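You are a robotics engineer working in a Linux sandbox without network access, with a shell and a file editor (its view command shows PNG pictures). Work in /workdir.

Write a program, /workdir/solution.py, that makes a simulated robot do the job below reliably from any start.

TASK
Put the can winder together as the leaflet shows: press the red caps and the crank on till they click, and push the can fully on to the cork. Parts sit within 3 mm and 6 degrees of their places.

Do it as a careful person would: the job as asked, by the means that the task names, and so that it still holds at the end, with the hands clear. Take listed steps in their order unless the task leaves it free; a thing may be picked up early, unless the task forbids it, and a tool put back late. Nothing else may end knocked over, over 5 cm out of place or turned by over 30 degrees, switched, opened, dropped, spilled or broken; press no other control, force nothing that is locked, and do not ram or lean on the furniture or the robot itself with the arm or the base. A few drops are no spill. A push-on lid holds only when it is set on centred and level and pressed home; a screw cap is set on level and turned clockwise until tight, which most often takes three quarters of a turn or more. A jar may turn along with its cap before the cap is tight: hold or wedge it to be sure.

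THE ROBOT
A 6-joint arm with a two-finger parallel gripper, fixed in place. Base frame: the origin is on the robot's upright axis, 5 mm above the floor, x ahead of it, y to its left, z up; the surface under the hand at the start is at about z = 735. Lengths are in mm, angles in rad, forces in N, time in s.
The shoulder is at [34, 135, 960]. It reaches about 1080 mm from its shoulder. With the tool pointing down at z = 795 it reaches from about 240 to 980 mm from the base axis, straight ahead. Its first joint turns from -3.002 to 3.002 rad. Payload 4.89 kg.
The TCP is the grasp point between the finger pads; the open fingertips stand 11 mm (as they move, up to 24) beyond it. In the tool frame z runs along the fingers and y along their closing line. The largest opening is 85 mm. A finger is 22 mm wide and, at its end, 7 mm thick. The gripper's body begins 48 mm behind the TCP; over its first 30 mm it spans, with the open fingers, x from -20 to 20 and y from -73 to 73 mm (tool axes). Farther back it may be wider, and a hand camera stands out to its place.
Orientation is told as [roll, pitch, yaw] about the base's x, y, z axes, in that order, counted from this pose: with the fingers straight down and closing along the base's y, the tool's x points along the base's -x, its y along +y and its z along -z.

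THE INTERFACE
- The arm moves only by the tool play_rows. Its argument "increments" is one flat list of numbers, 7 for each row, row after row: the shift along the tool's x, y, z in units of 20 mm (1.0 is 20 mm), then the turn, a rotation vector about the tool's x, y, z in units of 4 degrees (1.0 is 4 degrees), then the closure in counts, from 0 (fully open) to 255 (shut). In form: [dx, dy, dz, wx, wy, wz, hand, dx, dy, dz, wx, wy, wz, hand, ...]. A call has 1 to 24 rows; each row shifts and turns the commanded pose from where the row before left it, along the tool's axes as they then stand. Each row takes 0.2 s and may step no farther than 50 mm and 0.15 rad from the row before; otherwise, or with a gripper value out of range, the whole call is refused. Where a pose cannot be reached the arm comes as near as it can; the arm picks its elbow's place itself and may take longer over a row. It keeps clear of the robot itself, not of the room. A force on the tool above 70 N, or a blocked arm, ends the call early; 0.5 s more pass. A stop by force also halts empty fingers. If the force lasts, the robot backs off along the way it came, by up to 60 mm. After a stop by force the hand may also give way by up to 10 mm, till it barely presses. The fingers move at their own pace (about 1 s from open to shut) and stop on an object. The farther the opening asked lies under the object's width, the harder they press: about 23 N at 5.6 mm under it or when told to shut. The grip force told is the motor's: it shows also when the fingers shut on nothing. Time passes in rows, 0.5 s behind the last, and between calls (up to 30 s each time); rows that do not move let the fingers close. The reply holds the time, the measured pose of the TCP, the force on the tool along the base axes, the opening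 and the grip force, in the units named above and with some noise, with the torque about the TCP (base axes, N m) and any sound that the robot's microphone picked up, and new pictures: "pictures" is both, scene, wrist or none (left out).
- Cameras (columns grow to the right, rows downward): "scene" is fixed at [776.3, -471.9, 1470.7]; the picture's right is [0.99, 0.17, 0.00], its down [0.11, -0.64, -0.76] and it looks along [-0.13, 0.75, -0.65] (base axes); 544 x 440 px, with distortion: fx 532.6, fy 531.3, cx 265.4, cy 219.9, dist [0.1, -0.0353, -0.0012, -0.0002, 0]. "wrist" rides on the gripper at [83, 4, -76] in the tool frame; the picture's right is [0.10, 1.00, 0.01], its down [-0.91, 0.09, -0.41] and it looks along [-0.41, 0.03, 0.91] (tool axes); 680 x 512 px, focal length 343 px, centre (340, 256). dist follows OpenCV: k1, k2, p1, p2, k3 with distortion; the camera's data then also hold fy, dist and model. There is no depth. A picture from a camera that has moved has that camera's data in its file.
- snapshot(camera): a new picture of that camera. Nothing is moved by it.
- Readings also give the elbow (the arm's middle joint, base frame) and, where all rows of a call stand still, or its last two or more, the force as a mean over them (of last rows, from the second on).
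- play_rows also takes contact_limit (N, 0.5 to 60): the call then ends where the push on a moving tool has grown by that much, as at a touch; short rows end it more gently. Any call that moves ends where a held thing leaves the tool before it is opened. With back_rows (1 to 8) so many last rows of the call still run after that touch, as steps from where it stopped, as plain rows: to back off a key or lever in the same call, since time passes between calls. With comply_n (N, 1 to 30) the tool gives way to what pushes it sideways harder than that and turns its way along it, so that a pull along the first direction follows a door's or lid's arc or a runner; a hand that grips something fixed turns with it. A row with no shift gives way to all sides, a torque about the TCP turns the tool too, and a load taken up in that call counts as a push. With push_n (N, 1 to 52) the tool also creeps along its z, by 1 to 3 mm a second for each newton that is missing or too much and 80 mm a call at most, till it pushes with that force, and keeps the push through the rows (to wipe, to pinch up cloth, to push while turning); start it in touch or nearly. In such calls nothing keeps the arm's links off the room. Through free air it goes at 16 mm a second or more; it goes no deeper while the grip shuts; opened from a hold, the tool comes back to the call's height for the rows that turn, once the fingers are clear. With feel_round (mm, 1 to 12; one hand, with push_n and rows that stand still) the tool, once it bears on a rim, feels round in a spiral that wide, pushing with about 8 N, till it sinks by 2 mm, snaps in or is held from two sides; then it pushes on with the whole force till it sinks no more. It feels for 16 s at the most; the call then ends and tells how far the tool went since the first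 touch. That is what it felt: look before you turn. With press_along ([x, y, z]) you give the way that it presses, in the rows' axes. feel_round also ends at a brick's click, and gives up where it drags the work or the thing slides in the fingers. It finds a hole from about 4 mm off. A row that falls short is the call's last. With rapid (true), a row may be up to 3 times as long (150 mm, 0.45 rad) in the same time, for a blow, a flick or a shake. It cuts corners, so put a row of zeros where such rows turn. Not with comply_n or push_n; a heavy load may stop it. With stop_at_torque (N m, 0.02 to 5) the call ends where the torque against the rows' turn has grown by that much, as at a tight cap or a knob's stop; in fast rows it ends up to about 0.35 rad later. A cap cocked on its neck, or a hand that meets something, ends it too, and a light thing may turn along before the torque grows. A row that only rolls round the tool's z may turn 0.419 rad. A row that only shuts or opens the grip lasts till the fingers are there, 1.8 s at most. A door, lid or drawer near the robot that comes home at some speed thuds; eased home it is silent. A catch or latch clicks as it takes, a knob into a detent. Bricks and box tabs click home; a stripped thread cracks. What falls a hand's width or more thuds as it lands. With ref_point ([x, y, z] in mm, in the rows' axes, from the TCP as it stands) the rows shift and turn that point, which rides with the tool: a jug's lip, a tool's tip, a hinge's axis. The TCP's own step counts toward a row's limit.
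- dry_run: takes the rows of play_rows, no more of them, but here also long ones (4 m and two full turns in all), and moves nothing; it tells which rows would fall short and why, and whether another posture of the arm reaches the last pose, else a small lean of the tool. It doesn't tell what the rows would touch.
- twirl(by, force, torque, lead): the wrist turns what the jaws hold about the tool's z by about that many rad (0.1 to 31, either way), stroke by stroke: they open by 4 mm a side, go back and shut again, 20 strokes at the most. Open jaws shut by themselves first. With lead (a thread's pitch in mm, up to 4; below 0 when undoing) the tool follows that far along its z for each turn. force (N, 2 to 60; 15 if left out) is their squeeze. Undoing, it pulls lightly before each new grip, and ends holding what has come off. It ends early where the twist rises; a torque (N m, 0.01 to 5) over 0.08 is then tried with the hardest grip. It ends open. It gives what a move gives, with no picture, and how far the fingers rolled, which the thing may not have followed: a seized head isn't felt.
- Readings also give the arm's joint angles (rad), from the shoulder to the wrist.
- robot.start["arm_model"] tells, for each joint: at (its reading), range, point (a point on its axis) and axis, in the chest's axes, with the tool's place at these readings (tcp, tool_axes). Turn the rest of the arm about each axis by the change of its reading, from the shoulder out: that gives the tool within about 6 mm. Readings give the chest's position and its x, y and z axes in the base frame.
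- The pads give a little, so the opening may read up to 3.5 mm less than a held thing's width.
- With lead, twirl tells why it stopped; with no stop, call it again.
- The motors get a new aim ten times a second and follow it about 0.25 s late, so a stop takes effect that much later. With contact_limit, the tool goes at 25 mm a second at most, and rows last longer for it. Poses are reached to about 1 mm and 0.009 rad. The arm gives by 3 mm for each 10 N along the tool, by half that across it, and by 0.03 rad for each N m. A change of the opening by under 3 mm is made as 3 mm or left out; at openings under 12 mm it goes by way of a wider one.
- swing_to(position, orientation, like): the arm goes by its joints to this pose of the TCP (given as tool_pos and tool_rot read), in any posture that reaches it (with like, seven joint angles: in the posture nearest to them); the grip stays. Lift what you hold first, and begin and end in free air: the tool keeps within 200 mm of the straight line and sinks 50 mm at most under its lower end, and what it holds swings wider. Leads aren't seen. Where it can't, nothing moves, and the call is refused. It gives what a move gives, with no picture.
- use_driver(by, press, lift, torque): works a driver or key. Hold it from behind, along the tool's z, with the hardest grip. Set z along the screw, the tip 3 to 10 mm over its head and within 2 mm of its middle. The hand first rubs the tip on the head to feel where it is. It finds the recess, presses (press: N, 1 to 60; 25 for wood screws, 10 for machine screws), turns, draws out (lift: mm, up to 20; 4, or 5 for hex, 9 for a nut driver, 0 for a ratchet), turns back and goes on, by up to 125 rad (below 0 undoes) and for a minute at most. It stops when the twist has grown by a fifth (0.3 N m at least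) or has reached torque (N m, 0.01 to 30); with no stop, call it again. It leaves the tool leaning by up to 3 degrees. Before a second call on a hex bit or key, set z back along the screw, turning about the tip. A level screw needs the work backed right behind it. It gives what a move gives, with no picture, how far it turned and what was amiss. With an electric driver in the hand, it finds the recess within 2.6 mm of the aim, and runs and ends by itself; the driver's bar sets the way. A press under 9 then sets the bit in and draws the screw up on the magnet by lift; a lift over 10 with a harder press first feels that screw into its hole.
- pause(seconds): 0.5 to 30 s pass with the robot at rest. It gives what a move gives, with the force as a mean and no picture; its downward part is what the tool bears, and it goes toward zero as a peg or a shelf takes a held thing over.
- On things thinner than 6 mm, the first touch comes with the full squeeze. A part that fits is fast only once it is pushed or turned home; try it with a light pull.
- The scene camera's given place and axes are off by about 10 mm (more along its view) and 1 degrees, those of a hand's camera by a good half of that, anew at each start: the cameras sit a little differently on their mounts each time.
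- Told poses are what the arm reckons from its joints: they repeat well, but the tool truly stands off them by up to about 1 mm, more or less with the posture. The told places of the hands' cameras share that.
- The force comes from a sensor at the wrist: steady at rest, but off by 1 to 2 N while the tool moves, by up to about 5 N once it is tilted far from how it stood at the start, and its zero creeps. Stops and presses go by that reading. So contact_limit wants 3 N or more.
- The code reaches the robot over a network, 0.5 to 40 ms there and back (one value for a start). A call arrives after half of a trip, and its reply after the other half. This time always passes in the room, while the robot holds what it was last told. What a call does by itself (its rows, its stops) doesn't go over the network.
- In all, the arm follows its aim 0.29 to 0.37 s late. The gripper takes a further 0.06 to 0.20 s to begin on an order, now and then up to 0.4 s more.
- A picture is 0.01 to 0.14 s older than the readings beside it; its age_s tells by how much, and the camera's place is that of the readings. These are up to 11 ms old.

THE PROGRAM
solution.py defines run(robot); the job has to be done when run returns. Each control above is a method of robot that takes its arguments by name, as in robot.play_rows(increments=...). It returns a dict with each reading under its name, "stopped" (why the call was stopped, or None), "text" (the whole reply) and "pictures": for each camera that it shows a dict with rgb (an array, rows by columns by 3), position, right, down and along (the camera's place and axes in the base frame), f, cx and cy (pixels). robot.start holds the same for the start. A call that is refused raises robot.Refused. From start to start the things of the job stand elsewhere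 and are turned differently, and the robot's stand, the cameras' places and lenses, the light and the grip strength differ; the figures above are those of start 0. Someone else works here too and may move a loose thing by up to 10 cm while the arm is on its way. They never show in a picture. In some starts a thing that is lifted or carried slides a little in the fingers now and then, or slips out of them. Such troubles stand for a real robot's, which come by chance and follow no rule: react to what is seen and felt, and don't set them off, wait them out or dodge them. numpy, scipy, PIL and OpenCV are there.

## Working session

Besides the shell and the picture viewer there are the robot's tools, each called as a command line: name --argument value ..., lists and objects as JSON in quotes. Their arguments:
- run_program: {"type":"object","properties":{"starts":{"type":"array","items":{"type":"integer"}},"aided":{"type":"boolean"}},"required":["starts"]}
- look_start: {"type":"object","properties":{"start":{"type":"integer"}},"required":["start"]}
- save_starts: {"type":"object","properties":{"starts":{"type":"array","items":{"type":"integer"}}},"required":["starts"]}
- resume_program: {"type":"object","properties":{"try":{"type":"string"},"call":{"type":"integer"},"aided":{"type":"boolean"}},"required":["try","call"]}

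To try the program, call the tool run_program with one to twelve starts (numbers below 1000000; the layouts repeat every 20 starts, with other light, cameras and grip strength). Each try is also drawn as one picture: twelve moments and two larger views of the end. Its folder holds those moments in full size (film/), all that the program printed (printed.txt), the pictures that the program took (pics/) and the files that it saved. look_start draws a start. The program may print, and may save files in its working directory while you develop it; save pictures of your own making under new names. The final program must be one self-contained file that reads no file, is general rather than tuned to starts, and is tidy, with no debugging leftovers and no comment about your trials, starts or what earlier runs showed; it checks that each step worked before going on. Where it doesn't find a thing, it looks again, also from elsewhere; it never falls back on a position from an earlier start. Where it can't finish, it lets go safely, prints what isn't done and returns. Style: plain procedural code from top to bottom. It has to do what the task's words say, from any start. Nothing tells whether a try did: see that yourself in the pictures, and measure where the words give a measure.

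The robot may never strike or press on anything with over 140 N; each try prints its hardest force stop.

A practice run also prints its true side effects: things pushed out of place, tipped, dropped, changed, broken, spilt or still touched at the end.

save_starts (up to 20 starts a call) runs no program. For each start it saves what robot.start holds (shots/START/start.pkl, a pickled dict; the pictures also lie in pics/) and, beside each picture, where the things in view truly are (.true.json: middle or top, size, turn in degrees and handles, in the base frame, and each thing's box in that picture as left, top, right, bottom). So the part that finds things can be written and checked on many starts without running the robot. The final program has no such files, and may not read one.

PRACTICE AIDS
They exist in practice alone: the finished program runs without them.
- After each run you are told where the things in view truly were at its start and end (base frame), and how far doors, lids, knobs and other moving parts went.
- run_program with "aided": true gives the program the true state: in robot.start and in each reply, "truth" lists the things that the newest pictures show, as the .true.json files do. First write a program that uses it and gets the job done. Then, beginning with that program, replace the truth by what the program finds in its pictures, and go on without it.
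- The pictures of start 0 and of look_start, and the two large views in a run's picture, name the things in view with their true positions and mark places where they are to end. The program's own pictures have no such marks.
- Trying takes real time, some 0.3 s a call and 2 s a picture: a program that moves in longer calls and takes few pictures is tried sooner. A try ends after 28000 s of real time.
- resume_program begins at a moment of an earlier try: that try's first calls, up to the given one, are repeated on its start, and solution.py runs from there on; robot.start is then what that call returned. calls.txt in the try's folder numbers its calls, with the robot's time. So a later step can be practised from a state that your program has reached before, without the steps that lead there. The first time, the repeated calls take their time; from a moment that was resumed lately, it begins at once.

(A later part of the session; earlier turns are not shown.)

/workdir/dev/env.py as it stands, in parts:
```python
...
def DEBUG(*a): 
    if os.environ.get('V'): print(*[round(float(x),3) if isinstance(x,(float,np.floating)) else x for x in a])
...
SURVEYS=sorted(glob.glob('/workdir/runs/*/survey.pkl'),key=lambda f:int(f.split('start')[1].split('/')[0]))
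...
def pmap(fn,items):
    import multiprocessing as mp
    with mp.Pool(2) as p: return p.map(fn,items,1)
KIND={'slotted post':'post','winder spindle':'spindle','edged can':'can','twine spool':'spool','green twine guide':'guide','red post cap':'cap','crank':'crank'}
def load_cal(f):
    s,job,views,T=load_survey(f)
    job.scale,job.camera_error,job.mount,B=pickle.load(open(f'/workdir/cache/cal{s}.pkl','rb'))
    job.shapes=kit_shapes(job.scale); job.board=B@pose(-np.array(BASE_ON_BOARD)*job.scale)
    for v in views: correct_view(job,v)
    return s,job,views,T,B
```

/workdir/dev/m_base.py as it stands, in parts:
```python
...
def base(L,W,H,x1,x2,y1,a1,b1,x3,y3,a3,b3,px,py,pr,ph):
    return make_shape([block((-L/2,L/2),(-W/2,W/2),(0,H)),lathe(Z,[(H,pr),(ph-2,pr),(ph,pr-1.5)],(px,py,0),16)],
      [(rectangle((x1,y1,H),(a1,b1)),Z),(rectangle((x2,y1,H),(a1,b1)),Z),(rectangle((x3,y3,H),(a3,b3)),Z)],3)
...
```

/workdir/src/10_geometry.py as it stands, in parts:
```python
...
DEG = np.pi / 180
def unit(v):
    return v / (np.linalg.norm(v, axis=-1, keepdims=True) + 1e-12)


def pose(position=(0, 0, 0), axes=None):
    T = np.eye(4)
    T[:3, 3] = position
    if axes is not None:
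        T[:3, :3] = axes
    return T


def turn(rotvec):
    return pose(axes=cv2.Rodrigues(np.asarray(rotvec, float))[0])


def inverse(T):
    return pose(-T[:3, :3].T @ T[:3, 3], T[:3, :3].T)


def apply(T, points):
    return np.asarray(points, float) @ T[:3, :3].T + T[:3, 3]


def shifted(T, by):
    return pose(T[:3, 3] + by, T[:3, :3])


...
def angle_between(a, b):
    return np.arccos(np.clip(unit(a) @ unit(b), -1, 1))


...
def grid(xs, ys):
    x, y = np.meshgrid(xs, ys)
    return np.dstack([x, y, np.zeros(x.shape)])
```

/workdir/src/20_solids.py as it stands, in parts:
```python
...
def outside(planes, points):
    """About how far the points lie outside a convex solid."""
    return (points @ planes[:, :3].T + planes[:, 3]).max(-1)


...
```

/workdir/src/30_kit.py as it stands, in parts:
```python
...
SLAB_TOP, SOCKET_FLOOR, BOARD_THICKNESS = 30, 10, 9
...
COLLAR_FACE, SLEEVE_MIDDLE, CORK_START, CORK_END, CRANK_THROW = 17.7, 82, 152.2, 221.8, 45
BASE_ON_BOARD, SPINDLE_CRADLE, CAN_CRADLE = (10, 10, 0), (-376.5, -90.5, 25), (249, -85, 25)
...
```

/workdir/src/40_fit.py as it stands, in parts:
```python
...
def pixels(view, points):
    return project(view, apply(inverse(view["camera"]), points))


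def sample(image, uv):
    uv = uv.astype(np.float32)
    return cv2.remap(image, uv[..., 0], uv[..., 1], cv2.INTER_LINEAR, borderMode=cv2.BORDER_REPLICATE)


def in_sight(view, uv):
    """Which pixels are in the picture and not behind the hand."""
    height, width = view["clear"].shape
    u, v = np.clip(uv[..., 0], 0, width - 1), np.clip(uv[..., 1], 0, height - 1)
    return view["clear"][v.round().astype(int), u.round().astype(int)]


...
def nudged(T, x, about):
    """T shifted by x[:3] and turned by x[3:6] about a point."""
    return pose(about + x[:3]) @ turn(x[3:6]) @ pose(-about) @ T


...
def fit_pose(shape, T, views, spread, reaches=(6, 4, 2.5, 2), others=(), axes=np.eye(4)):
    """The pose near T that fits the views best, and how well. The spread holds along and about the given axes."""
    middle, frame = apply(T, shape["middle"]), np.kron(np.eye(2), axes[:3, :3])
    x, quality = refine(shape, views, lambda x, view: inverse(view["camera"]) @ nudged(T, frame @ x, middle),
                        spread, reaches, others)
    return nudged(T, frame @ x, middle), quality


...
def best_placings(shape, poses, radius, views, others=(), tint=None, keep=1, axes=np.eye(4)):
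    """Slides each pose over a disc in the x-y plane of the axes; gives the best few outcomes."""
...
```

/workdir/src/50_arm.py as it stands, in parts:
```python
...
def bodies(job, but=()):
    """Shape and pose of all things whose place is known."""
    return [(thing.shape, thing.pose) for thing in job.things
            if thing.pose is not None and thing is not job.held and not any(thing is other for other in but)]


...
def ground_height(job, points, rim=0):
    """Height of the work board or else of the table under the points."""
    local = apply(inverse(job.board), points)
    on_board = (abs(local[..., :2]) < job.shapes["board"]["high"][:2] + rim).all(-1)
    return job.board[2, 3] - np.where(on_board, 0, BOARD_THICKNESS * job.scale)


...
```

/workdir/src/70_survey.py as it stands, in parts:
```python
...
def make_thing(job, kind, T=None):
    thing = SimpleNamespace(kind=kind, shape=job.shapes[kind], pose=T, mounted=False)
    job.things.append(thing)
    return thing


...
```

View /workdir/view/a.png

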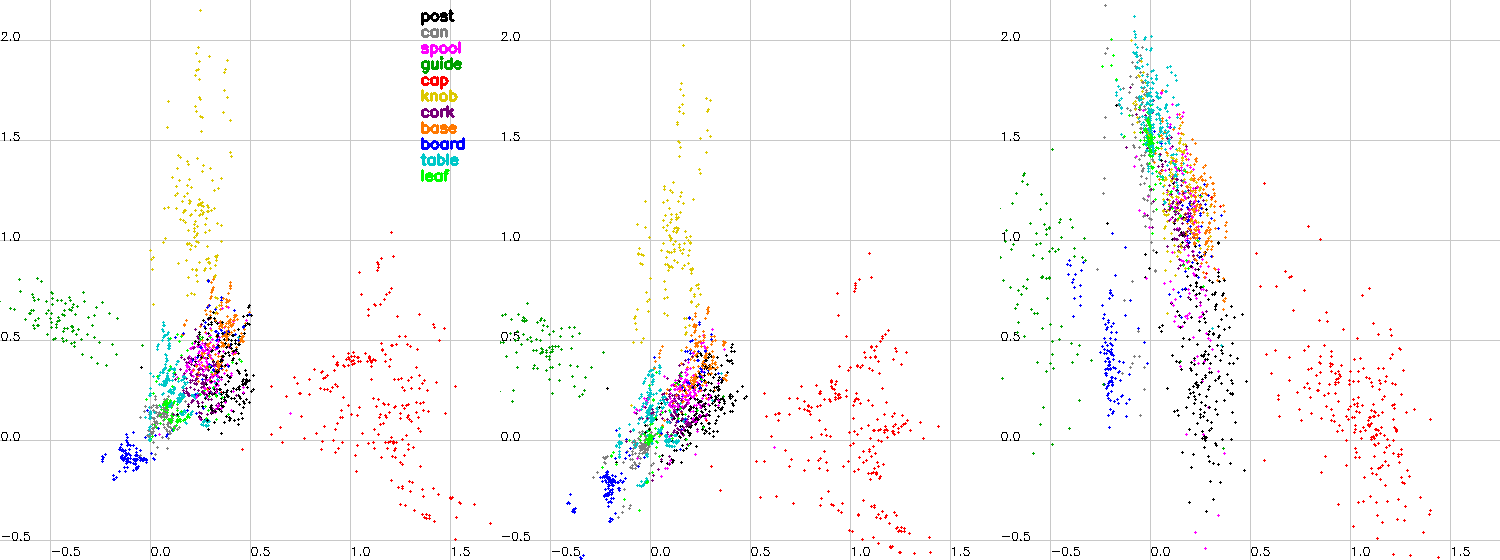

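```bash
cd /workdir; cat >> src/30_kit.py <<'E'


# For each kind of part: the directions that point up when it rests (the likeliest first), the middle of
# the piece whose colour gives it away, and the axis and order of its symmetry.
KINDS = {
    "spindle": dict(ups=[(0.07, 0, 1)], marker=(186, 0, 0), axis=X, order=24),
    "can": dict(ups=[Z, X, -X], marker=(36, 0, 0), axis=X, order=24),
    "guide": dict(ups=[Z, Y, X], marker=(0, 0, 35), axis=Z, order=2),
    "cap": dict(ups=[Z, -Z, X, Y], marker=(0, 0, 10), axis=Z, order=2),
    "crank": dict(ups=[Y, -Y, (-1, 0, 0.22), (1, 0, -0.6), (1, 0, 0), Z], marker=(-36, 0, -CRANK_THROW), axis=X, order=1),
    "spool": dict(ups=[Z, X], marker=(0, 0, 30), axis=Z, order=24),
    "post": dict(ups=[Z, X, Y, -Z], marker=(0, 0, 50), axis=Z, order=2),
}
E
cat > src/65_find.py <<'E'


# ---------------------------------------------------------------- finding the parts

SURE, PLAUSIBLE = 0.62, 0.42


def ramp(values, low, high):
    return np.clip((values - low) / (high - low), 0, 1)


def hues(tones):
    """Redness, yellowness and lightness, on scales that shading hardly shifts the first two along."""
    red, green, blue = np.moveaxis(np.log(tones + 8), -1, 0)
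    return np.array([red - green, green - blue, green])


def tint_of(job, kind, view):
    """How much each pixel looks like a part of this kind, from 0 to 1."""
    if ("tint", kind) in view:
        return view["tint", kind]
    colour = hues(cv2.GaussianBlur(view["tones"], (0, 0), 1))
    red, yellow, light = colour - job.board_hues[:, None, None]
    fine = np.log(view["tones"][..., 1] + 8)
    grain = cv2.medianBlur(cv2.blur(abs(fine - cv2.medianBlur(fine, 5)), (5, 5)), 5)
    grain /= np.median(grain) + 0.001
    warm = ramp(red, 0.15, 0.27) * ramp(red, 0.85, 0.7)
    off_table = np.linalg.norm((colour - job.table_hues[:, None, None]) * [[[1]], [[1]], [[0.25]]], axis=0)
    steel = ramp(red, 0.04, 0.1) * ramp(red, 0.4, 0.3) * ramp(yellow, 0.5, 0.38) * ramp(off_table, 0.04, 0.1)
    if kind == "cap":
        tint = ramp(red, 0.6, 0.8)
    elif kind == "guide":
        tint = ramp(yellow - red, 0.35, 0.55) * ramp(red, 0.1, 0)
    elif kind == "crank":
        black = ramp(red, 0.04, 0.1) * ramp(red, 0.35, 0.27) * ramp(light, 0.5, 0.2)
        tint = np.maximum(ramp(yellow - 0.5 * red, 0.45, 0.7) * ramp(red, 0, 0.1), 0.6 * black)
    elif kind == "post":
        tint = warm * ramp(job.table_hues[2] - colour[2], 0.1, 0.5)
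    elif kind == "can":
        tint = steel
    else:
        tint = warm * (0.3 + 0.7 * ramp(grain, 1.2, 2.5))
        if kind == "spindle":
            tint = np.maximum(tint, 0.6 * steel)
    view["tint", kind] = tint.astype(np.float32)
    return view["tint", kind]


def surface_height(job, points):
    """Height of what a loose thing would lie on at these points: the base, the board or the table."""
    on_base = (abs(apply(inverse(job.base.pose), points)[..., :2]) < job.base.shape["high"][:2]).all(-1)
    return ground_height(job, points) + on_base * SLAB_TOP * job.scale


def uprighted(T, up, about):
    """T tipped about a point so that its direction `up` points straight up."""
    now = T[:3, :3] @ unit(np.array(up, float))
    axis = np.cross(now, Z) if now[2] > -0.9999 else X
    return nudged(T, np.r_[0, 0, 0, unit(axis) * angle_between(now, Z)], about)


def resting_pose(job, part, up, yaw=0.0):
    """The part at rest on the plane z = 0, its marker over the origin."""
    T = turn(Z * yaw) @ uprighted(np.eye(4), up, np.zeros(3))
    x, y, _ = apply(T, np.array(KINDS[part.kind]["marker"]) * job.scale)
    return shifted(T, (-x, -y, -apply(T, part.shape["corners"])[:, 2].min()))


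def turnings(job, part, up):
    """All the ways round that the part can rest with that side up."""
    kind = KINDS[part.kind]
    span = 2 * np.pi / (kind["order"] if abs(unit(np.array(up)) @ kind["axis"]) > 0.999 else 1)
    radius = np.hypot(*apply(resting_pose(job, part, up), part.shape["corners"])[:, :2].T).max()
    return [resting_pose(job, part, up, yaw) for yaw in np.arange(0, span, 7 / radius)]


def likely_spots(job, part, up, views, near, radius):
    """Spots on the surface over which the views agree on seeing the part's colour, the likeliest first."""
    cells = apply(job.board, grid(np.arange(-600, 680, 6), np.arange(-420, 380, 6)))
    cells[..., 2] = surface_height(job, cells)
    marker = apply(resting_pose(job, part, up), np.array(KINDS[part.kind]["marker"]) * job.scale)
    votes, counts = 0, 0.7
    for view in views:
        free = np.ones(view["clear"].shape, np.float32)
        for shape, T in bodies(job, but=[part, job.base, job.work_board]):
            for corners in shape["solids"]:
                if apply(inverse(view["camera"]) @ T, corners)[:, 2].min() > 10:
                    cv2.fillConvexPoly(free, cv2.convexHull(pixels(view, apply(T, corners)).astype(np.int32)), 0)
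        uv = pixels(view, cells + marker)
        seen = in_sight(view, uv) * sample(free, uv)
        votes, counts = votes + seen * sample(tint_of(job, part.kind, view), uv), counts + seen
    votes = (votes / counts).astype(np.float32)
    votes = cv2.GaussianBlur(votes, (0, 0), 1.5) - 0.8 * cv2.GaussianBlur(votes, (0, 0), 7)
    peaks = (votes == cv2.dilate(votes, np.ones((7, 7)))) & (votes > 0.08)
    if near is not None:
        peaks &= np.linalg.norm((cells - near)[..., :2], axis=2) < radius
    return cells[peaks][np.argsort(-votes[peaks])]


def overlaps(job, part, T):
    """Whether the part at this pose would be inside another thing."""
    points = apply(T, part.shape["middle"] + 0.8 * (part.shape["skin"] - part.shape["middle"]))
    return any(np.any([outside(planes, apply(inverse(placed), points)) < 0 for planes in shape["planes"]], 0).mean() > 0.2
               for shape, placed in bodies(job, but=[part]))


def colour_share(job, part, T, views):
    """How much of the part, if it were at this pose, would have the right colour."""
    points = apply(T, part.shape["skin"][::4])
    values = []
    for view in views:
        uv = pixels(view, points)
        values.extend(sample(tint_of(job, part.kind, view), uv[None])[0][in_sight(view, uv)])
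    return np.sum(values) / (len(values) + 1)


def fit_loose(job, part, T, views):
    """Fits a loose part near the pose T. Gives how well it fits, and the pose."""
    others = bodies(job, but=[part, job.work_board])
    T, _ = fit_pose(part.shape, T, views, (8, 8, 4, 0.1, 0.1, 0.2), (7, 5, 4), others)
    T, quality = fit_pose(part.shape, T, views, (4, 4, 3, 0.1, 0.1, 0.1), (4, 3, 2), others)
    if overlaps(job, part, T):
        return 0.0, T
    return quality * ramp(colour_share(job, part, T, views), -0.1, 0.35), T


def settled(job, part, quality, T, views):
    """Decides which way round a found part is, and levels its pose if it lies flat."""
    shape, kind = part.shape, KINDS[part.kind]
    flips = [T @ nudged(np.eye(4), np.r_[0, 0, 0, np.roll(kind["axis"], 1) * np.pi], shape["middle"])]
    quality, T = max([(quality, T)] + [fit_loose(job, part, F, views) for F in flips], key=lambda fit: fit[0])
    if part.kind == "spool" and T[2, 2] < 0:
        T = T @ nudged(np.eye(4), np.r_[0, 0, 0, X * np.pi], shape["middle"])
    if kind["order"] > 2:
        side = np.roll(kind["axis"], 2 if kind["axis"] is X else 1)
        upward = T[2, :3]
        T = T @ turn(kind["axis"] * np.arctan2(upward @ np.cross(kind["axis"], side), upward @ side))
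    up = max((X, Y, Z, -X, -Y, -Z), key=lambda axis: T[2, :3] @ axis)
    if angle_between(T[2, :3], up) < (2 if part.kind == "spindle" else 5) * DEG:
        T, _ = fit_pose(shape, uprighted(T, up, apply(T, shape["middle"])), views, (3, 3, 3, 1e-4, 1e-4, 0.05),
                        (3, 2), bodies(job, but=[part, job.work_board]))
    return quality, T


def search(job, part, views, near=None, radius=0, depth=4):
    """Seeks a loose part in the views, anywhere or about a place. Gives how sure the find is, and the pose."""
    found = [(0.0, None)]
    if part.pose is not None:
        found.append(fit_loose(job, part, part.pose, views))
    cradle = {"spindle": SPINDLE_CRADLE, "can": np.add(CAN_CRADLE, (-36, 0, 0))}.get(part.kind)
    trials = [] if cradle is None else [[job.board @ pose(np.array(cradle) * job.scale)]]
    spots = [(rank + order, spot, up) for order, up in enumerate(KINDS[part.kind]["ups"])
             for rank, spot in enumerate(likely_spots(job, part, up, views, near, radius)[:depth])
             ] if found[-1][0] < SURE else []
    trials += [[shifted(T, spot) for T in turnings(job, part, up)] for _, spot, up in sorted(spots, key=lambda s: s[0])]
    others = bodies(job, but=[part, job.work_board])
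    for poses in trials:
        if max(quality for quality, _ in found) >= SURE:
            break
        middle = apply(poses[0], part.shape["middle"])
        showing = sorted((view for view in views if in_sight(view, pixels(view, middle))),
                         key=lambda view: np.linalg.norm(view["camera"][:3, 3] - middle))
        placings = best_placings(part.shape, poses, 20, showing[:4], others,
                                 lambda view: tint_of(job, part.kind, view), keep=3)
        found += [fit_loose(job, part, T, showing[:6]) for T in placings]
    quality, T = max(found, key=lambda fit: fit[0])
    DEBUG('search', part.kind, np.round([f[0] for f in found[1:]], 2))
    return settled(job, part, quality, T, views) if quality > PLAUSIBLE else (quality, None)
E
cat >> src/70_survey.py <<'E'


def hues_at(views, points):
    samples = []
    for view in views:
        uv = pixels(view, points)
        samples.extend(sample(view["tones"], uv)[in_sight(view, uv)])
    return np.median(hues(np.array(samples)), axis=1)


def map_fixtures(job, base, views):
    """Enters the base, the board with its cradles and the leaflet, and notes the colours of board and table."""
    job.things = []
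    job.base = make_thing(job, "base", base)
    job.board, _ = fit_pose(job.shapes["board"], base @ pose(-np.array(BASE_ON_BOARD) * job.scale), views,
                            (20, 20, 0.01, 1e-5, 1e-5, 0.03), (12, 8, 4, 2), bodies(job))
    make_thing(job, "cradles", job.board)
    shape = job.shapes["leaflet"]
    behind = job.board @ pose((0, job.shapes["board"]["high"][1] + 20, -BOARD_THICKNESS * job.scale))
    T = best_placings(shape, [behind @ turn(Z * a * DEG) for a in range(-6, 7)], 90, views, bodies(job))[0]
    T, q = fit_pose(shape, T, views, (9, 9, 2, 0.01, 0.001, 0.02), others=bodies(job))
    DEBUG('leaflet', q, (inverse(behind) @ T)[:3, 3])
    make_thing(job, "leaflet", T)
    job.work_board = make_thing(job, "board", job.board)
    job.board_hues = hues_at(views, apply(job.board, grid(np.r_[-350:-140:10, 160:350:10], np.arange(-120, 121, 10))))
    job.table_hues = hues_at(views, apply(job.board, grid(np.arange(-450, 451, 20), np.arange(-250, -160, 20))))
E
cat > dev/t_find.py <<'E'
from env import *
def one(f):
    s,job,views,T,B=load_cal(f); t0=time.time(); out=[]
    map_fixtures(job,B,views)
    for k in ('spindle','can','guide','cap','cap','crank','spool','post','post'):
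        p=make_thing(job,k); q,p.pose=search(job,p,views)
        if p.pose is None: out.append(f'{k} MISS {q:.2f}'); continue
        m=apply(p.pose,p.shape['middle']); e=min(np.linalg.norm(m-t['centre']) for t in T if KIND.get(t['name'])==k)
        L=inverse(job.board)@p.pose
        x=''
        if k=='can' and L[0,0]>0 or k=='cap' and L[2,2]<0.8 or k=='post' and L[2,2]<-.5 or e>3: x='!!!'
        if k=='cap' and L[2,2]<0.999: x+='t%.0f'%(np.arccos(L[2,2])/DEG)
        if k in('can',) and os.environ.get('W'): x+=str((L[:3,3]/job.scale).round())
        out.append(f'{k[:3]} {q:.2f} {e:.1f}{x}')
    pickle.dump([(t.kind,t.pose) for t in job.things],open(f'/workdir/cache/things{s}.pkl','wb'))
    return f'{s} '+'|'.join(out)+f' {time.time()-t0:.0f}s'
S=[f for f in SURVEYS if len(sys.argv)==1 or f.split('start')[1].split('/')[0] in sys.argv[1:]]
print('\n'.join(pmap(one,S)))
E
cd dev; time W=1 python3 t_find.py
```

```text
0 spi 0.79 0.9|can 0.80 1.2[286. -84.  25.]|gui 0.76 0.8|cap 0.78 1.0t13|cap 0.81 0.2|cra 0.70 1.2|spo 0.89 0.8|pos 0.91 0.3|pos 0.78 0.5 7s
1 spi 0.82 1.2|can 0.69 1.4[285. -84.  25.]|gui 0.68 0.2|cap 0.80 0.6|cap 0.79 0.5|cra 0.67 1.2|spo 0.88 0.5|pos 0.79 1.0|pos 0.74 1.2 8s
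2 spi 0.75 1.5|can 0.73 0.7!!![214. -84.  25.]|gui 0.81 0.9|cap 0.92 1.2|cap 0.88 0.5t13|cra 0.75 1.0|spo 0.86 1.2|pos 0.87 1.0|pos 0.78 1.0 7s
3 spi 0.80 1.0|can 0.68 1.6!!![226. -84.  26.]|gui 0.76 1.7|cap 0.76 1.1|cap 0.76 1.2|cra 0.70 0.8|spo 0.86 2.3|pos 0.72 1.2|pos 0.70 2.4 9s
4 spi 0.73 1.4|can 0.75 0.5[285. -84.  25.]|gui 0.64 0.9|cap 0.85 0.9|cap 0.82 1.3t11|cra 0.76 0.7|spo 0.87 1.4|pos 0.80 0.8|pos 0.79 0.5 7s
5 spi 0.83 0.6|can 0.74 1.5[286. -84.  25.]|gui 0.76 0.9|cap 0.72 0.5|cap 0.80 0.7|cra 0.70 1.0|spo 0.84 0.6|pos 0.77 1.6|pos 0.82 1.0 9s
6 spi 0.74 1.1|can 0.71 1.6[285. -85.  25.]|gui 0.75 1.0|cap 0.80 0.6|cap 0.80 0.4t5|cra 0.70 1.1|spo 0.89 1.0|pos 0.79 1.2|pos 0.83 0.6 7s
7 spi 0.67 0.7|can 0.75 1.1[285. -84.  25.]|gui 0.75 0.6|cap 0.76 0.8|cap 0.83 0.9t13|cra 0.67 0.8|spo 0.89 0.6|pos 0.83 1.7|pos 0.78 0.8 7s
8 spi 0.80 0.6|can 0.74 0.3[286. -84.  25.]|gui 0.73 1.0|cap 0.78 0.8|cap 0.50 6.5!!!|cra 0.70 1.0|spo 0.83 1.2|pos 0.76 1.1|pos 0.84 0.9 12s
9 spi 0.79 0.9|can 0.74 0.5[285. -84.  25.]|gui 0.75 0.5|cap 0.84 1.1|cap 0.84 1.5t5|cra 0.70 0.6|spo 0.88 1.4|pos 0.76 0.3|pos 0.81 0.5 7s
10 spi 0.80 1.4|can 0.69 1.5[286. -84.  25.]|gui 0.83 1.1|cap 0.74 1.3|cap 0.59 1.8t11|cra 0.68 1.8|spo 0.86 1.1|pos 0.77 1.4|pos 0.86 1.6 9s
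11 spi 0.78 0.5|can 0.77 0.9[286. -84.  25.]|gui 0.83 0.6|cap 0.84 0.3|cap 0.81 0.5|cra 0.73 0.7|spo 0.86 0.6|pos 0.88 0.3|pos 0.82 0.4 8s
12 spi 0.78 0.6|can 0.74 0.7[286. -84.  25.]|gui 0.82 0.6|cap 0.79 0.7|cap 0.62 0.4!!!t156|cra 0.71 0.8|spo 0.91 0.6|pos 0.82 0.1|pos 0.84 0.8 7s
13 spi 0.80 1.0|can 0.75 1.3[286. -84.  25.]|gui 0.78 0.9|cap 0.84 0.5|cap 0.80 0.7|cra 0.76 1.2|spo 0.87 0.9|pos 0.81 0.4|pos 0.80 1.1 9s
14 spi 0.81 0.3|can 0.69 0.5[278. -83.  25.]|gui 0.81 0.5|cap 0.76 1.1|cap 0.83 0.9|cra 0.65 0.6|spo 0.85 0.6|pos 0.89 0.4|pos 0.82 0.4 7s
15 spi 0.76 0.4|can 0.77 0.4[286. -84.  25.]|gui 0.66 1.1|cap 0.77 0.8|cap 0.84 0.3t11|cra 0.72 0.9|spo 0.88 1.3|pos 0.79 0.3|pos 0.83 0.5 7s
16 spi 0.80 0.6|can 0.72 0.9[286. -84.  25.]|gui 0.76 1.2|cap 0.80 1.1|cap 0.76 1.8t11|cra 0.47 261.3!!!|spo 0.88 1.2|pos 0.80 1.7|pos 0.78 0.8 12s
17 spi 0.81 0.3|can 0.73 0.8!!![214. -84.  25.]|gui 0.73 0.5|cap 0.77 0.6|cap 0.78 1.0|cra 0.76 0.7|spo 0.86 0.5|pos 0.84 0.7|pos 0.75 0.9 7s
18 spi 0.80 2.0|can 0.80 2.0[286. -84.  25.]|gui 0.76 1.0|cap 0.80 1.7|cap 0.83 1.2|cra 0.69 1.7|spo 0.88 1.2|pos 0.79 0.8|pos 0.68 5.3!!! 9s
19 spi 0.78 0.5|can 0.72 0.6[284. -85.  25.]|gui 0.68 1.3|cap 0.81 1.3|cap 0.72 0.7|cra 0.71 0.3|spo 0.82 0.6|pos 0.76 0.7|pos 0.77 0.7 7s
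23 spi 0.75 1.1|can 0.69 1.4[298. -84.  25.]|gui 0.77 0.7|cap 0.72 0.6|cap 0.75 0.5|cra 0.66 0.5|spo 0.88 0.7|pos 0.69 1.0|pos 0.63 3.9!!! 8s
27 spi 0.82 1.1|can 0.79 0.6[286. -84.  25.]|gui 0.71 0.9|cap 0.79 0.7|cap 0.82 1.2t13|cra 0.67 1.1|spo 0.85 1.0|pos 0.80 0.6|pos 0.78 2.6 7s
32 spi 0.83 0.3|can 0.74 0.6[286. -84.  25.]|gui 0.84 1.0|cap 0.81 0.5|cap 0.63 0.3!!!t159|cra 0.71 0.3|spo 0.89 0.7|pos 0.84 0.7|pos 0.89 0.4 7s
38 spi 0.80 0.7|can 0.73 1.1[286. -84.  25.]|gui 0.80 0.4|cap 0.80 0.7|cap 0.80 1.3|cra 0.74 1.1|spo 0.83 0.5|pos 0.58 15.7!!!|pos 0.47 144.5!!! 17s
real	1m58.427s
user	3m37.302s
sys	0m5.937s
```

```bash
cd /workdir && ls -la . src dev && cat src/00_head.py src/10_geometry.py src/20_solids.py src/30_kit.py
```

```text
.:
total 76
drwxr-xr-x 11 agent agent  4096 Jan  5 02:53 .
drwxr-xr-x 22 root  root   4096 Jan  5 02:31 ..
drwxr-xr-x  2 agent agent  4096 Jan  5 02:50 __pycache__
drwxr-xr-x  2 agent agent  4096 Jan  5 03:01 cache
drwxr-xr-x  2 agent agent  4096 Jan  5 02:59 dev
drwxr-xr-x  2 agent agent  4096 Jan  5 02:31 pics
drwxr-xr-x 29 agent agent  4096 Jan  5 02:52 runs
drwxr-xr-x 42 agent agent  4096 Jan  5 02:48 shots
-rw-r--r--  1 agent agent 29136 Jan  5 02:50 solution.py
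drwxr-xr-x  2 agent agent  4096 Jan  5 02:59 src
drwxr-xr-x  3 agent agent  4096 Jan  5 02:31 start0
drwxr-xr-x  2 agent agent  4096 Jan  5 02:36 view

dev:
total 80
drwxr-xr-x  2 agent agent 4096 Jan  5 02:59 .
drwxr-xr-x 11 agent agent 4096 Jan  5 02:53 ..
-rw-r--r--  1 agent agent 2289 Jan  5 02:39 ba.py
-rwxr-xr-x  1 agent agent  147 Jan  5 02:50 build.sh
-rw-r--r--  1 agent agent 2832 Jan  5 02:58 env.py
-rw-r--r--  1 agent agent 1988 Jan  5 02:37 lib0.py
-rw-r--r--  1 agent agent 3312 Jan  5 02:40 lib1.py
-rw-r--r--  1 agent agent  948 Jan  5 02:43 m_base.py
-rw-r--r--  1 agent agent 3446 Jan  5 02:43 m_parts.py
-rw-r--r--  1 agent agent 1347 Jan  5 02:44 m_parts2.py
-rw-r--r--  1 agent agent 3596 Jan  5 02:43 model.py
-rw-r--r--  1 agent agent  833 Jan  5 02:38 mont.py
-rw-r--r--  1 agent agent 2447 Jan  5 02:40 mot0.py
-rw-r--r--  1 agent agent  992 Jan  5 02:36 survey.py
-rw-r--r--  1 agent agent  112 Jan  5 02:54 t.py
-rw-r--r--  1 agent agent  680 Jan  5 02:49 t_board.py
-rw-r--r--  1 agent agent  801 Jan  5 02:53 t_cal.py
-rw-r--r--  1 agent agent 2115 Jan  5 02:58 t_col.py
-rw-r--r--  1 agent agent 1086 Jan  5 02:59 t_find.py
-rw-r--r--  1 agent agent  738 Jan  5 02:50 x_collect.py

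src:
total 76
drwxr-xr-x  2 agent agent 4096 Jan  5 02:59 .
drwxr-xr-x 11 agent agent 4096 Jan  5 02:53 ..
-rw-r--r--  1 agent agent  409 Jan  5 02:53 00_head.py
-rw-r--r--  1 agent agent  964 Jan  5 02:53 10_geometry.py
-rw-r--r--  1 agent agent 3094 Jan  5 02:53 20_solids.py
-rw-r--r--  1 agent agent 4352 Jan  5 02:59 30_kit.py
-rw-r--r--  1 agent agent 9795 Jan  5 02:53 40_fit.py
-rw-r--r--  1 agent agent 8564 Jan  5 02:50 50_arm.py
-rw-r--r--  1 agent agent 3831 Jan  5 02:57 60_views.py
-rw-r--r--  1 agent agent 8646 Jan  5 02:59 65_find.py
-rw-r--r--  1 agent agent 5870 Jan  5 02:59 70_survey.py
"""Puts the can winder together in the leaflet's order: posts, spindle, caps, crank, can, guide, spool.

Everything is found by fitting solid models to the hand camera's pictures. Lengths are in mm.
"""

import itertools
from types import SimpleNamespace

import cv2
import numpy as np
from scipy.optimize import least_squares
from scipy.spatial import ConvexHull
from scipy.spatial.transform import Rotation


# ---------------------------------------------------------------- geometry

X, Y, Z = np.eye(3)
DEG = np.pi / 180


def unit(v):
    return v / (np.linalg.norm(v, axis=-1, keepdims=True) + 1e-12)


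def pose(position=(0, 0, 0), axes=None):
    T = np.eye(4)
    T[:3, 3] = position
    if axes is not None:
        T[:3, :3] = axes
    return T


def turn(rotvec):
    return pose(axes=cv2.Rodrigues(np.asarray(rotvec, float))[0])


def inverse(T):
    return pose(-T[:3, :3].T @ T[:3, 3], T[:3, :3].T)


def apply(T, points):
    return np.asarray(points, float) @ T[:3, :3].T + T[:3, 3]


def shifted(T, by):
    return pose(T[:3, 3] + by, T[:3, :3])


def rotvec_of(T):
    return Rotation.from_matrix(T[:3, :3]).as_rotvec()


def angle_between(a, b):
    return np.arccos(np.clip(unit(a) @ unit(b), -1, 1))


def heading(v):
    return np.arctan2(v[1], v[0])


def grid(xs, ys):
    x, y = np.meshgrid(xs, ys)
    return np.dstack([x, y, np.zeros(x.shape)])


# ---------------------------------------------------------------- shapes
# A shape is a union of convex solids, plus curves that show on their faces.


def block(xs, ys, zs):
    return np.array(list(itertools.product(xs, ys, zs)), float)


def circle(axis, along, radius, at=(0, 0, 0), sides=32):
    a = np.arange(sides)[:, None] * 2 * np.pi / sides
    return at + axis * along + radius * (np.roll(axis, 1) * np.cos(a) + np.roll(axis, 2) * np.sin(a))


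def lathe(axis, profile, at=(0, 0, 0), sides=32):
    return np.vstack([circle(axis, along, radius, at, sides) for along, radius in profile])


def rectangle(centre, size):
    return centre + np.array([[-1, -1, 0], [1, -1, 0], [1, 1, 0], [-1, 1, 0]]) * [*size, 0] / 2


def outside(planes, points):
    """About how far the points lie outside a convex solid."""
    return (points @ planes[:, :3].T + planes[:, 3]).max(-1)


def make_shape(solids, curves=(), spacing=2.0):
    """Gives a shape's face planes, points along its edges and points all over its skin."""
    hulls = [ConvexHull(corners) for corners in solids]
    planes = [np.unique(hull.equations.round(6), axis=0) for hull in hulls]
    edges, skin = [], []
    for k, hull in enumerate(hulls):
        normals = hull.equations[:, :3]
        for i, triangle in enumerate(hull.simplices):
            corners = hull.points[triangle]
            n = int(np.ptp(corners, axis=0).max() / spacing) + 1
            skin.append(np.array([[a, b, n - a - b] for a in range(n + 1) for b in range(n + 1 - a)]) @ corners / n)
            for opposite, j in enumerate(hull.neighbors[i]):
                if i < j and normals[i] @ normals[j] < 0.9999:
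                    a, b = np.delete(corners, opposite, axis=0)
                    edges.append((a, b, normals[i], normals[j], normals[i] @ normals[j] < 0.5, k))
    for loop, normal in curves:
        for a, b in zip(loop, np.roll(loop, 1, axis=0)):
            facing = unit((a + b) / 2 - loop.mean(0)) if normal is None else normal
            edges.append((a, b, facing, facing, True, None))
    samples = []
    for a, b, first, second, sharp, owner in edges:
        length = np.linalg.norm(b - a)
        n = max(1, round(length / spacing))
        points = a + (np.arange(n)[:, None] + 0.5) / n * (b - a)
        for k, solid in enumerate(planes):
            if owner not in (k, None):
                points = points[outside(solid, points) > 0.05]
        samples += [[*p, *unit(b - a), *first, *second, sharp, min(1, length / n / spacing)] for p in points]
    samples, skin = np.array(samples), np.vstack(skin)
    skin = skin[np.unique(np.round(skin / (2.5 * spacing)), axis=0, return_index=True)[1]]
    corners = np.vstack(solids)
    low, high = corners.min(0), corners.max(0)
    return dict(solids=solids, planes=planes, corners=corners, low=low, high=high, middle=(low + high) / 2,
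                radius=np.linalg.norm(high - low) / 2, skin=skin, points=samples[:, :3], tangents=samples[:, 3:6],
                first=samples[:, 6:9], second=samples[:, 9:12], sharp=samples[:, 12] > 0, weights=samples[:, 13])


# ---------------------------------------------------------------- the kit
# Nominal sizes; the kit at hand is measured and they are scaled to it. The base's frame has x along the
# spindle toward the can and z = 0 on the work board. A part's frame is parallel to it once the part is mounted.

SLAB_TOP, SOCKET_FLOOR, BOARD_THICKNESS = 30, 10, 9
POST_SOCKETS, GUIDE_SOCKET, SPOOL_PIN = ((-95, -40), (-5, -40)), (10, 46), (75, 42)
POST_HEIGHT, SLOT_FLOOR, SHAFT_RADIUS, CAP_SKIRT, PIN_TOP = 106.5, 87, 5, 9.7, 80.5
COLLAR_FACE, SLEEVE_MIDDLE, CORK_START, CORK_END, CRANK_THROW = 17.7, 82, 152.2, 221.8, 45
BASE_ON_BOARD, SPINDLE_CRADLE, CAN_CRADLE = (10, 10, 0), (-376.5, -90.5, 25), (249, -85, 25)


def kit_shapes(scale):
    knob = (0, 0, -CRANK_THROW)
    prongs = [np.vstack([block((-10, 10), (k * 5.4, k * 22), (SLOT_FLOOR, POST_HEIGHT - 2.7)),
                         block((-8.5, 8.5), (k * 6.9, k * 20.5), (POST_HEIGHT,))]) for k in (-1, 1)]
    sockets = [rectangle((*at, SLAB_TOP), (20.7, 44.7)) for at in POST_SOCKETS]
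    sockets.append(rectangle((*GUIDE_SOCKET, SLAB_TOP), (28.6, 18.7)))
    forks = [block((x - 4, x + 4), ys, (-25, top)) + SPINDLE_CRADLE
             for x in (37, 133) for ys, top in (((-17, -5.5), 4), ((-5.5, 5.5), -5.5), ((5.5, 17), 4))]
    rails = [block((-20, 20), (k * 17, k * 25), (-25, -18)) + CAN_CRADLE for k in (-1, 1)]
    designs = {
        "base": ([block((-120, 120), (-80, 80), (6.2, SLAB_TOP)),
                  lathe(Z, [(SLAB_TOP, 5), (PIN_TOP - 2, 5), (PIN_TOP, 3.5)], (*SPOOL_PIN, 0), 16)],
                 [(loop, Z) for loop in sockets], 3),
        "board": ([block((-400, 400), (-140, 140), (-BOARD_THICKNESS, 0))], [], 8),
        "cradles": (forks + rails, [], 2),
        "post": ([block((-10, 10), (-22, 22), (0, SLOT_FLOOR))] + prongs, [], 2),
        "spindle": ([lathe(X, [(0, 3.5), (1.5, SHAFT_RADIUS), (CORK_START, SHAFT_RADIUS)], sides=16),
                     lathe(X, [(COLLAR_FACE, 8.8), (22.3, 8.8)], sides=20),
                     lathe(X, [(49, 8.4), (50.5, 9.9), (113.5, 9.9), (115, 8.4)], sides=20),
                     lathe(X, [(CORK_START, 19.5), (154.2, 21.5), (215.3, 21.5), (CORK_END, 17.3)])], [], 2),
        "cap": ([block((-13.4, 13.4), (-25.4, 25.4), (CAP_SKIRT, 16.6))]
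                + [block((-13.4, 13.4), (k * 12.8, k * 25.4), (0, CAP_SKIRT)) for k in (-1, 1)], [], 2),
        "crank": ([lathe(X, [(0, 12), (-19.5, 12)], sides=24),
                   np.vstack([block((-10, -19.2), (-11.6, 11.6), (-7,)),
                              lathe(X, [(-10, 11.6), (-19.2, 11.6)], knob, 24)]),
                   lathe(X, [(-19.2, 8.3), (-25.2, 12.1), (-48.6, 12.1), (-51.2, 9.3)], knob, 24)],
                  [(circle(X, 0, 5.8, sides=16), X), (circle(X, -19.5, 5.8, sides=16), -X)], 2),
        "can": ([lathe(X, [(0, 25), (69.3, 25), (72, 23.2)])],
                [(circle(X, 6.5, 25.05), None), (circle(X, 0, 21.8), -X)], 2),
        "guide": ([block((-14, 14), (-8.9, 8.9), (0, 69.7)),
                   lathe(Y, [(-1, 9), (0, 9.6), (1, 9)], (0, 0, 81.8), 20)], [], 2),
        "spool": ([lathe(Z, [(0, 25.4), (0.6, 26), (59, 26), (59.6, 25.4)])],
                  [(circle(Z, 59.6, 6, sides=16), Z), (circle(Z, 0, 6, sides=16), -Z)], 2),
    }
    shapes = {name: make_shape([s * scale for s in solids], [(c * scale, n) for c, n in curves], spacing)
              for name, (solids, curves, spacing) in designs.items()}
    sheet = np.vstack([block((-210, 210), (0, 1), (0,)), block((-210, 210), (147, 148), (265,))])
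    shapes["leaflet"] = make_shape([sheet], spacing=5)
    return shapes


# For each kind of part: the directions that point up when it rests (the likeliest first), the middle of
# the piece whose colour gives it away, and the axis and order of its symmetry.
KINDS = {
    "spindle": dict(ups=[(0.07, 0, 1)], marker=(186, 0, 0), axis=X, order=24),
    "can": dict(ups=[Z, X, -X], marker=(36, 0, 0), axis=X, order=24),
    "guide": dict(ups=[Z, Y, X], marker=(0, 0, 35), axis=Z, order=2),
    "cap": dict(ups=[Z, -Z, X, Y], marker=(0, 0, 10), axis=Z, order=2),
    "crank": dict(ups=[Y, -Y, (-1, 0, 0.22), (1, 0, -0.6), (1, 0, 0), Z], marker=(-36, 0, -CRANK_THROW), axis=X, order=1),
    "spool": dict(ups=[Z, X], marker=(0, 0, 30), axis=Z, order=24),
    "post": dict(ups=[Z, X, Y, -Z], marker=(0, 0, 50), axis=Z, order=2),
}
```

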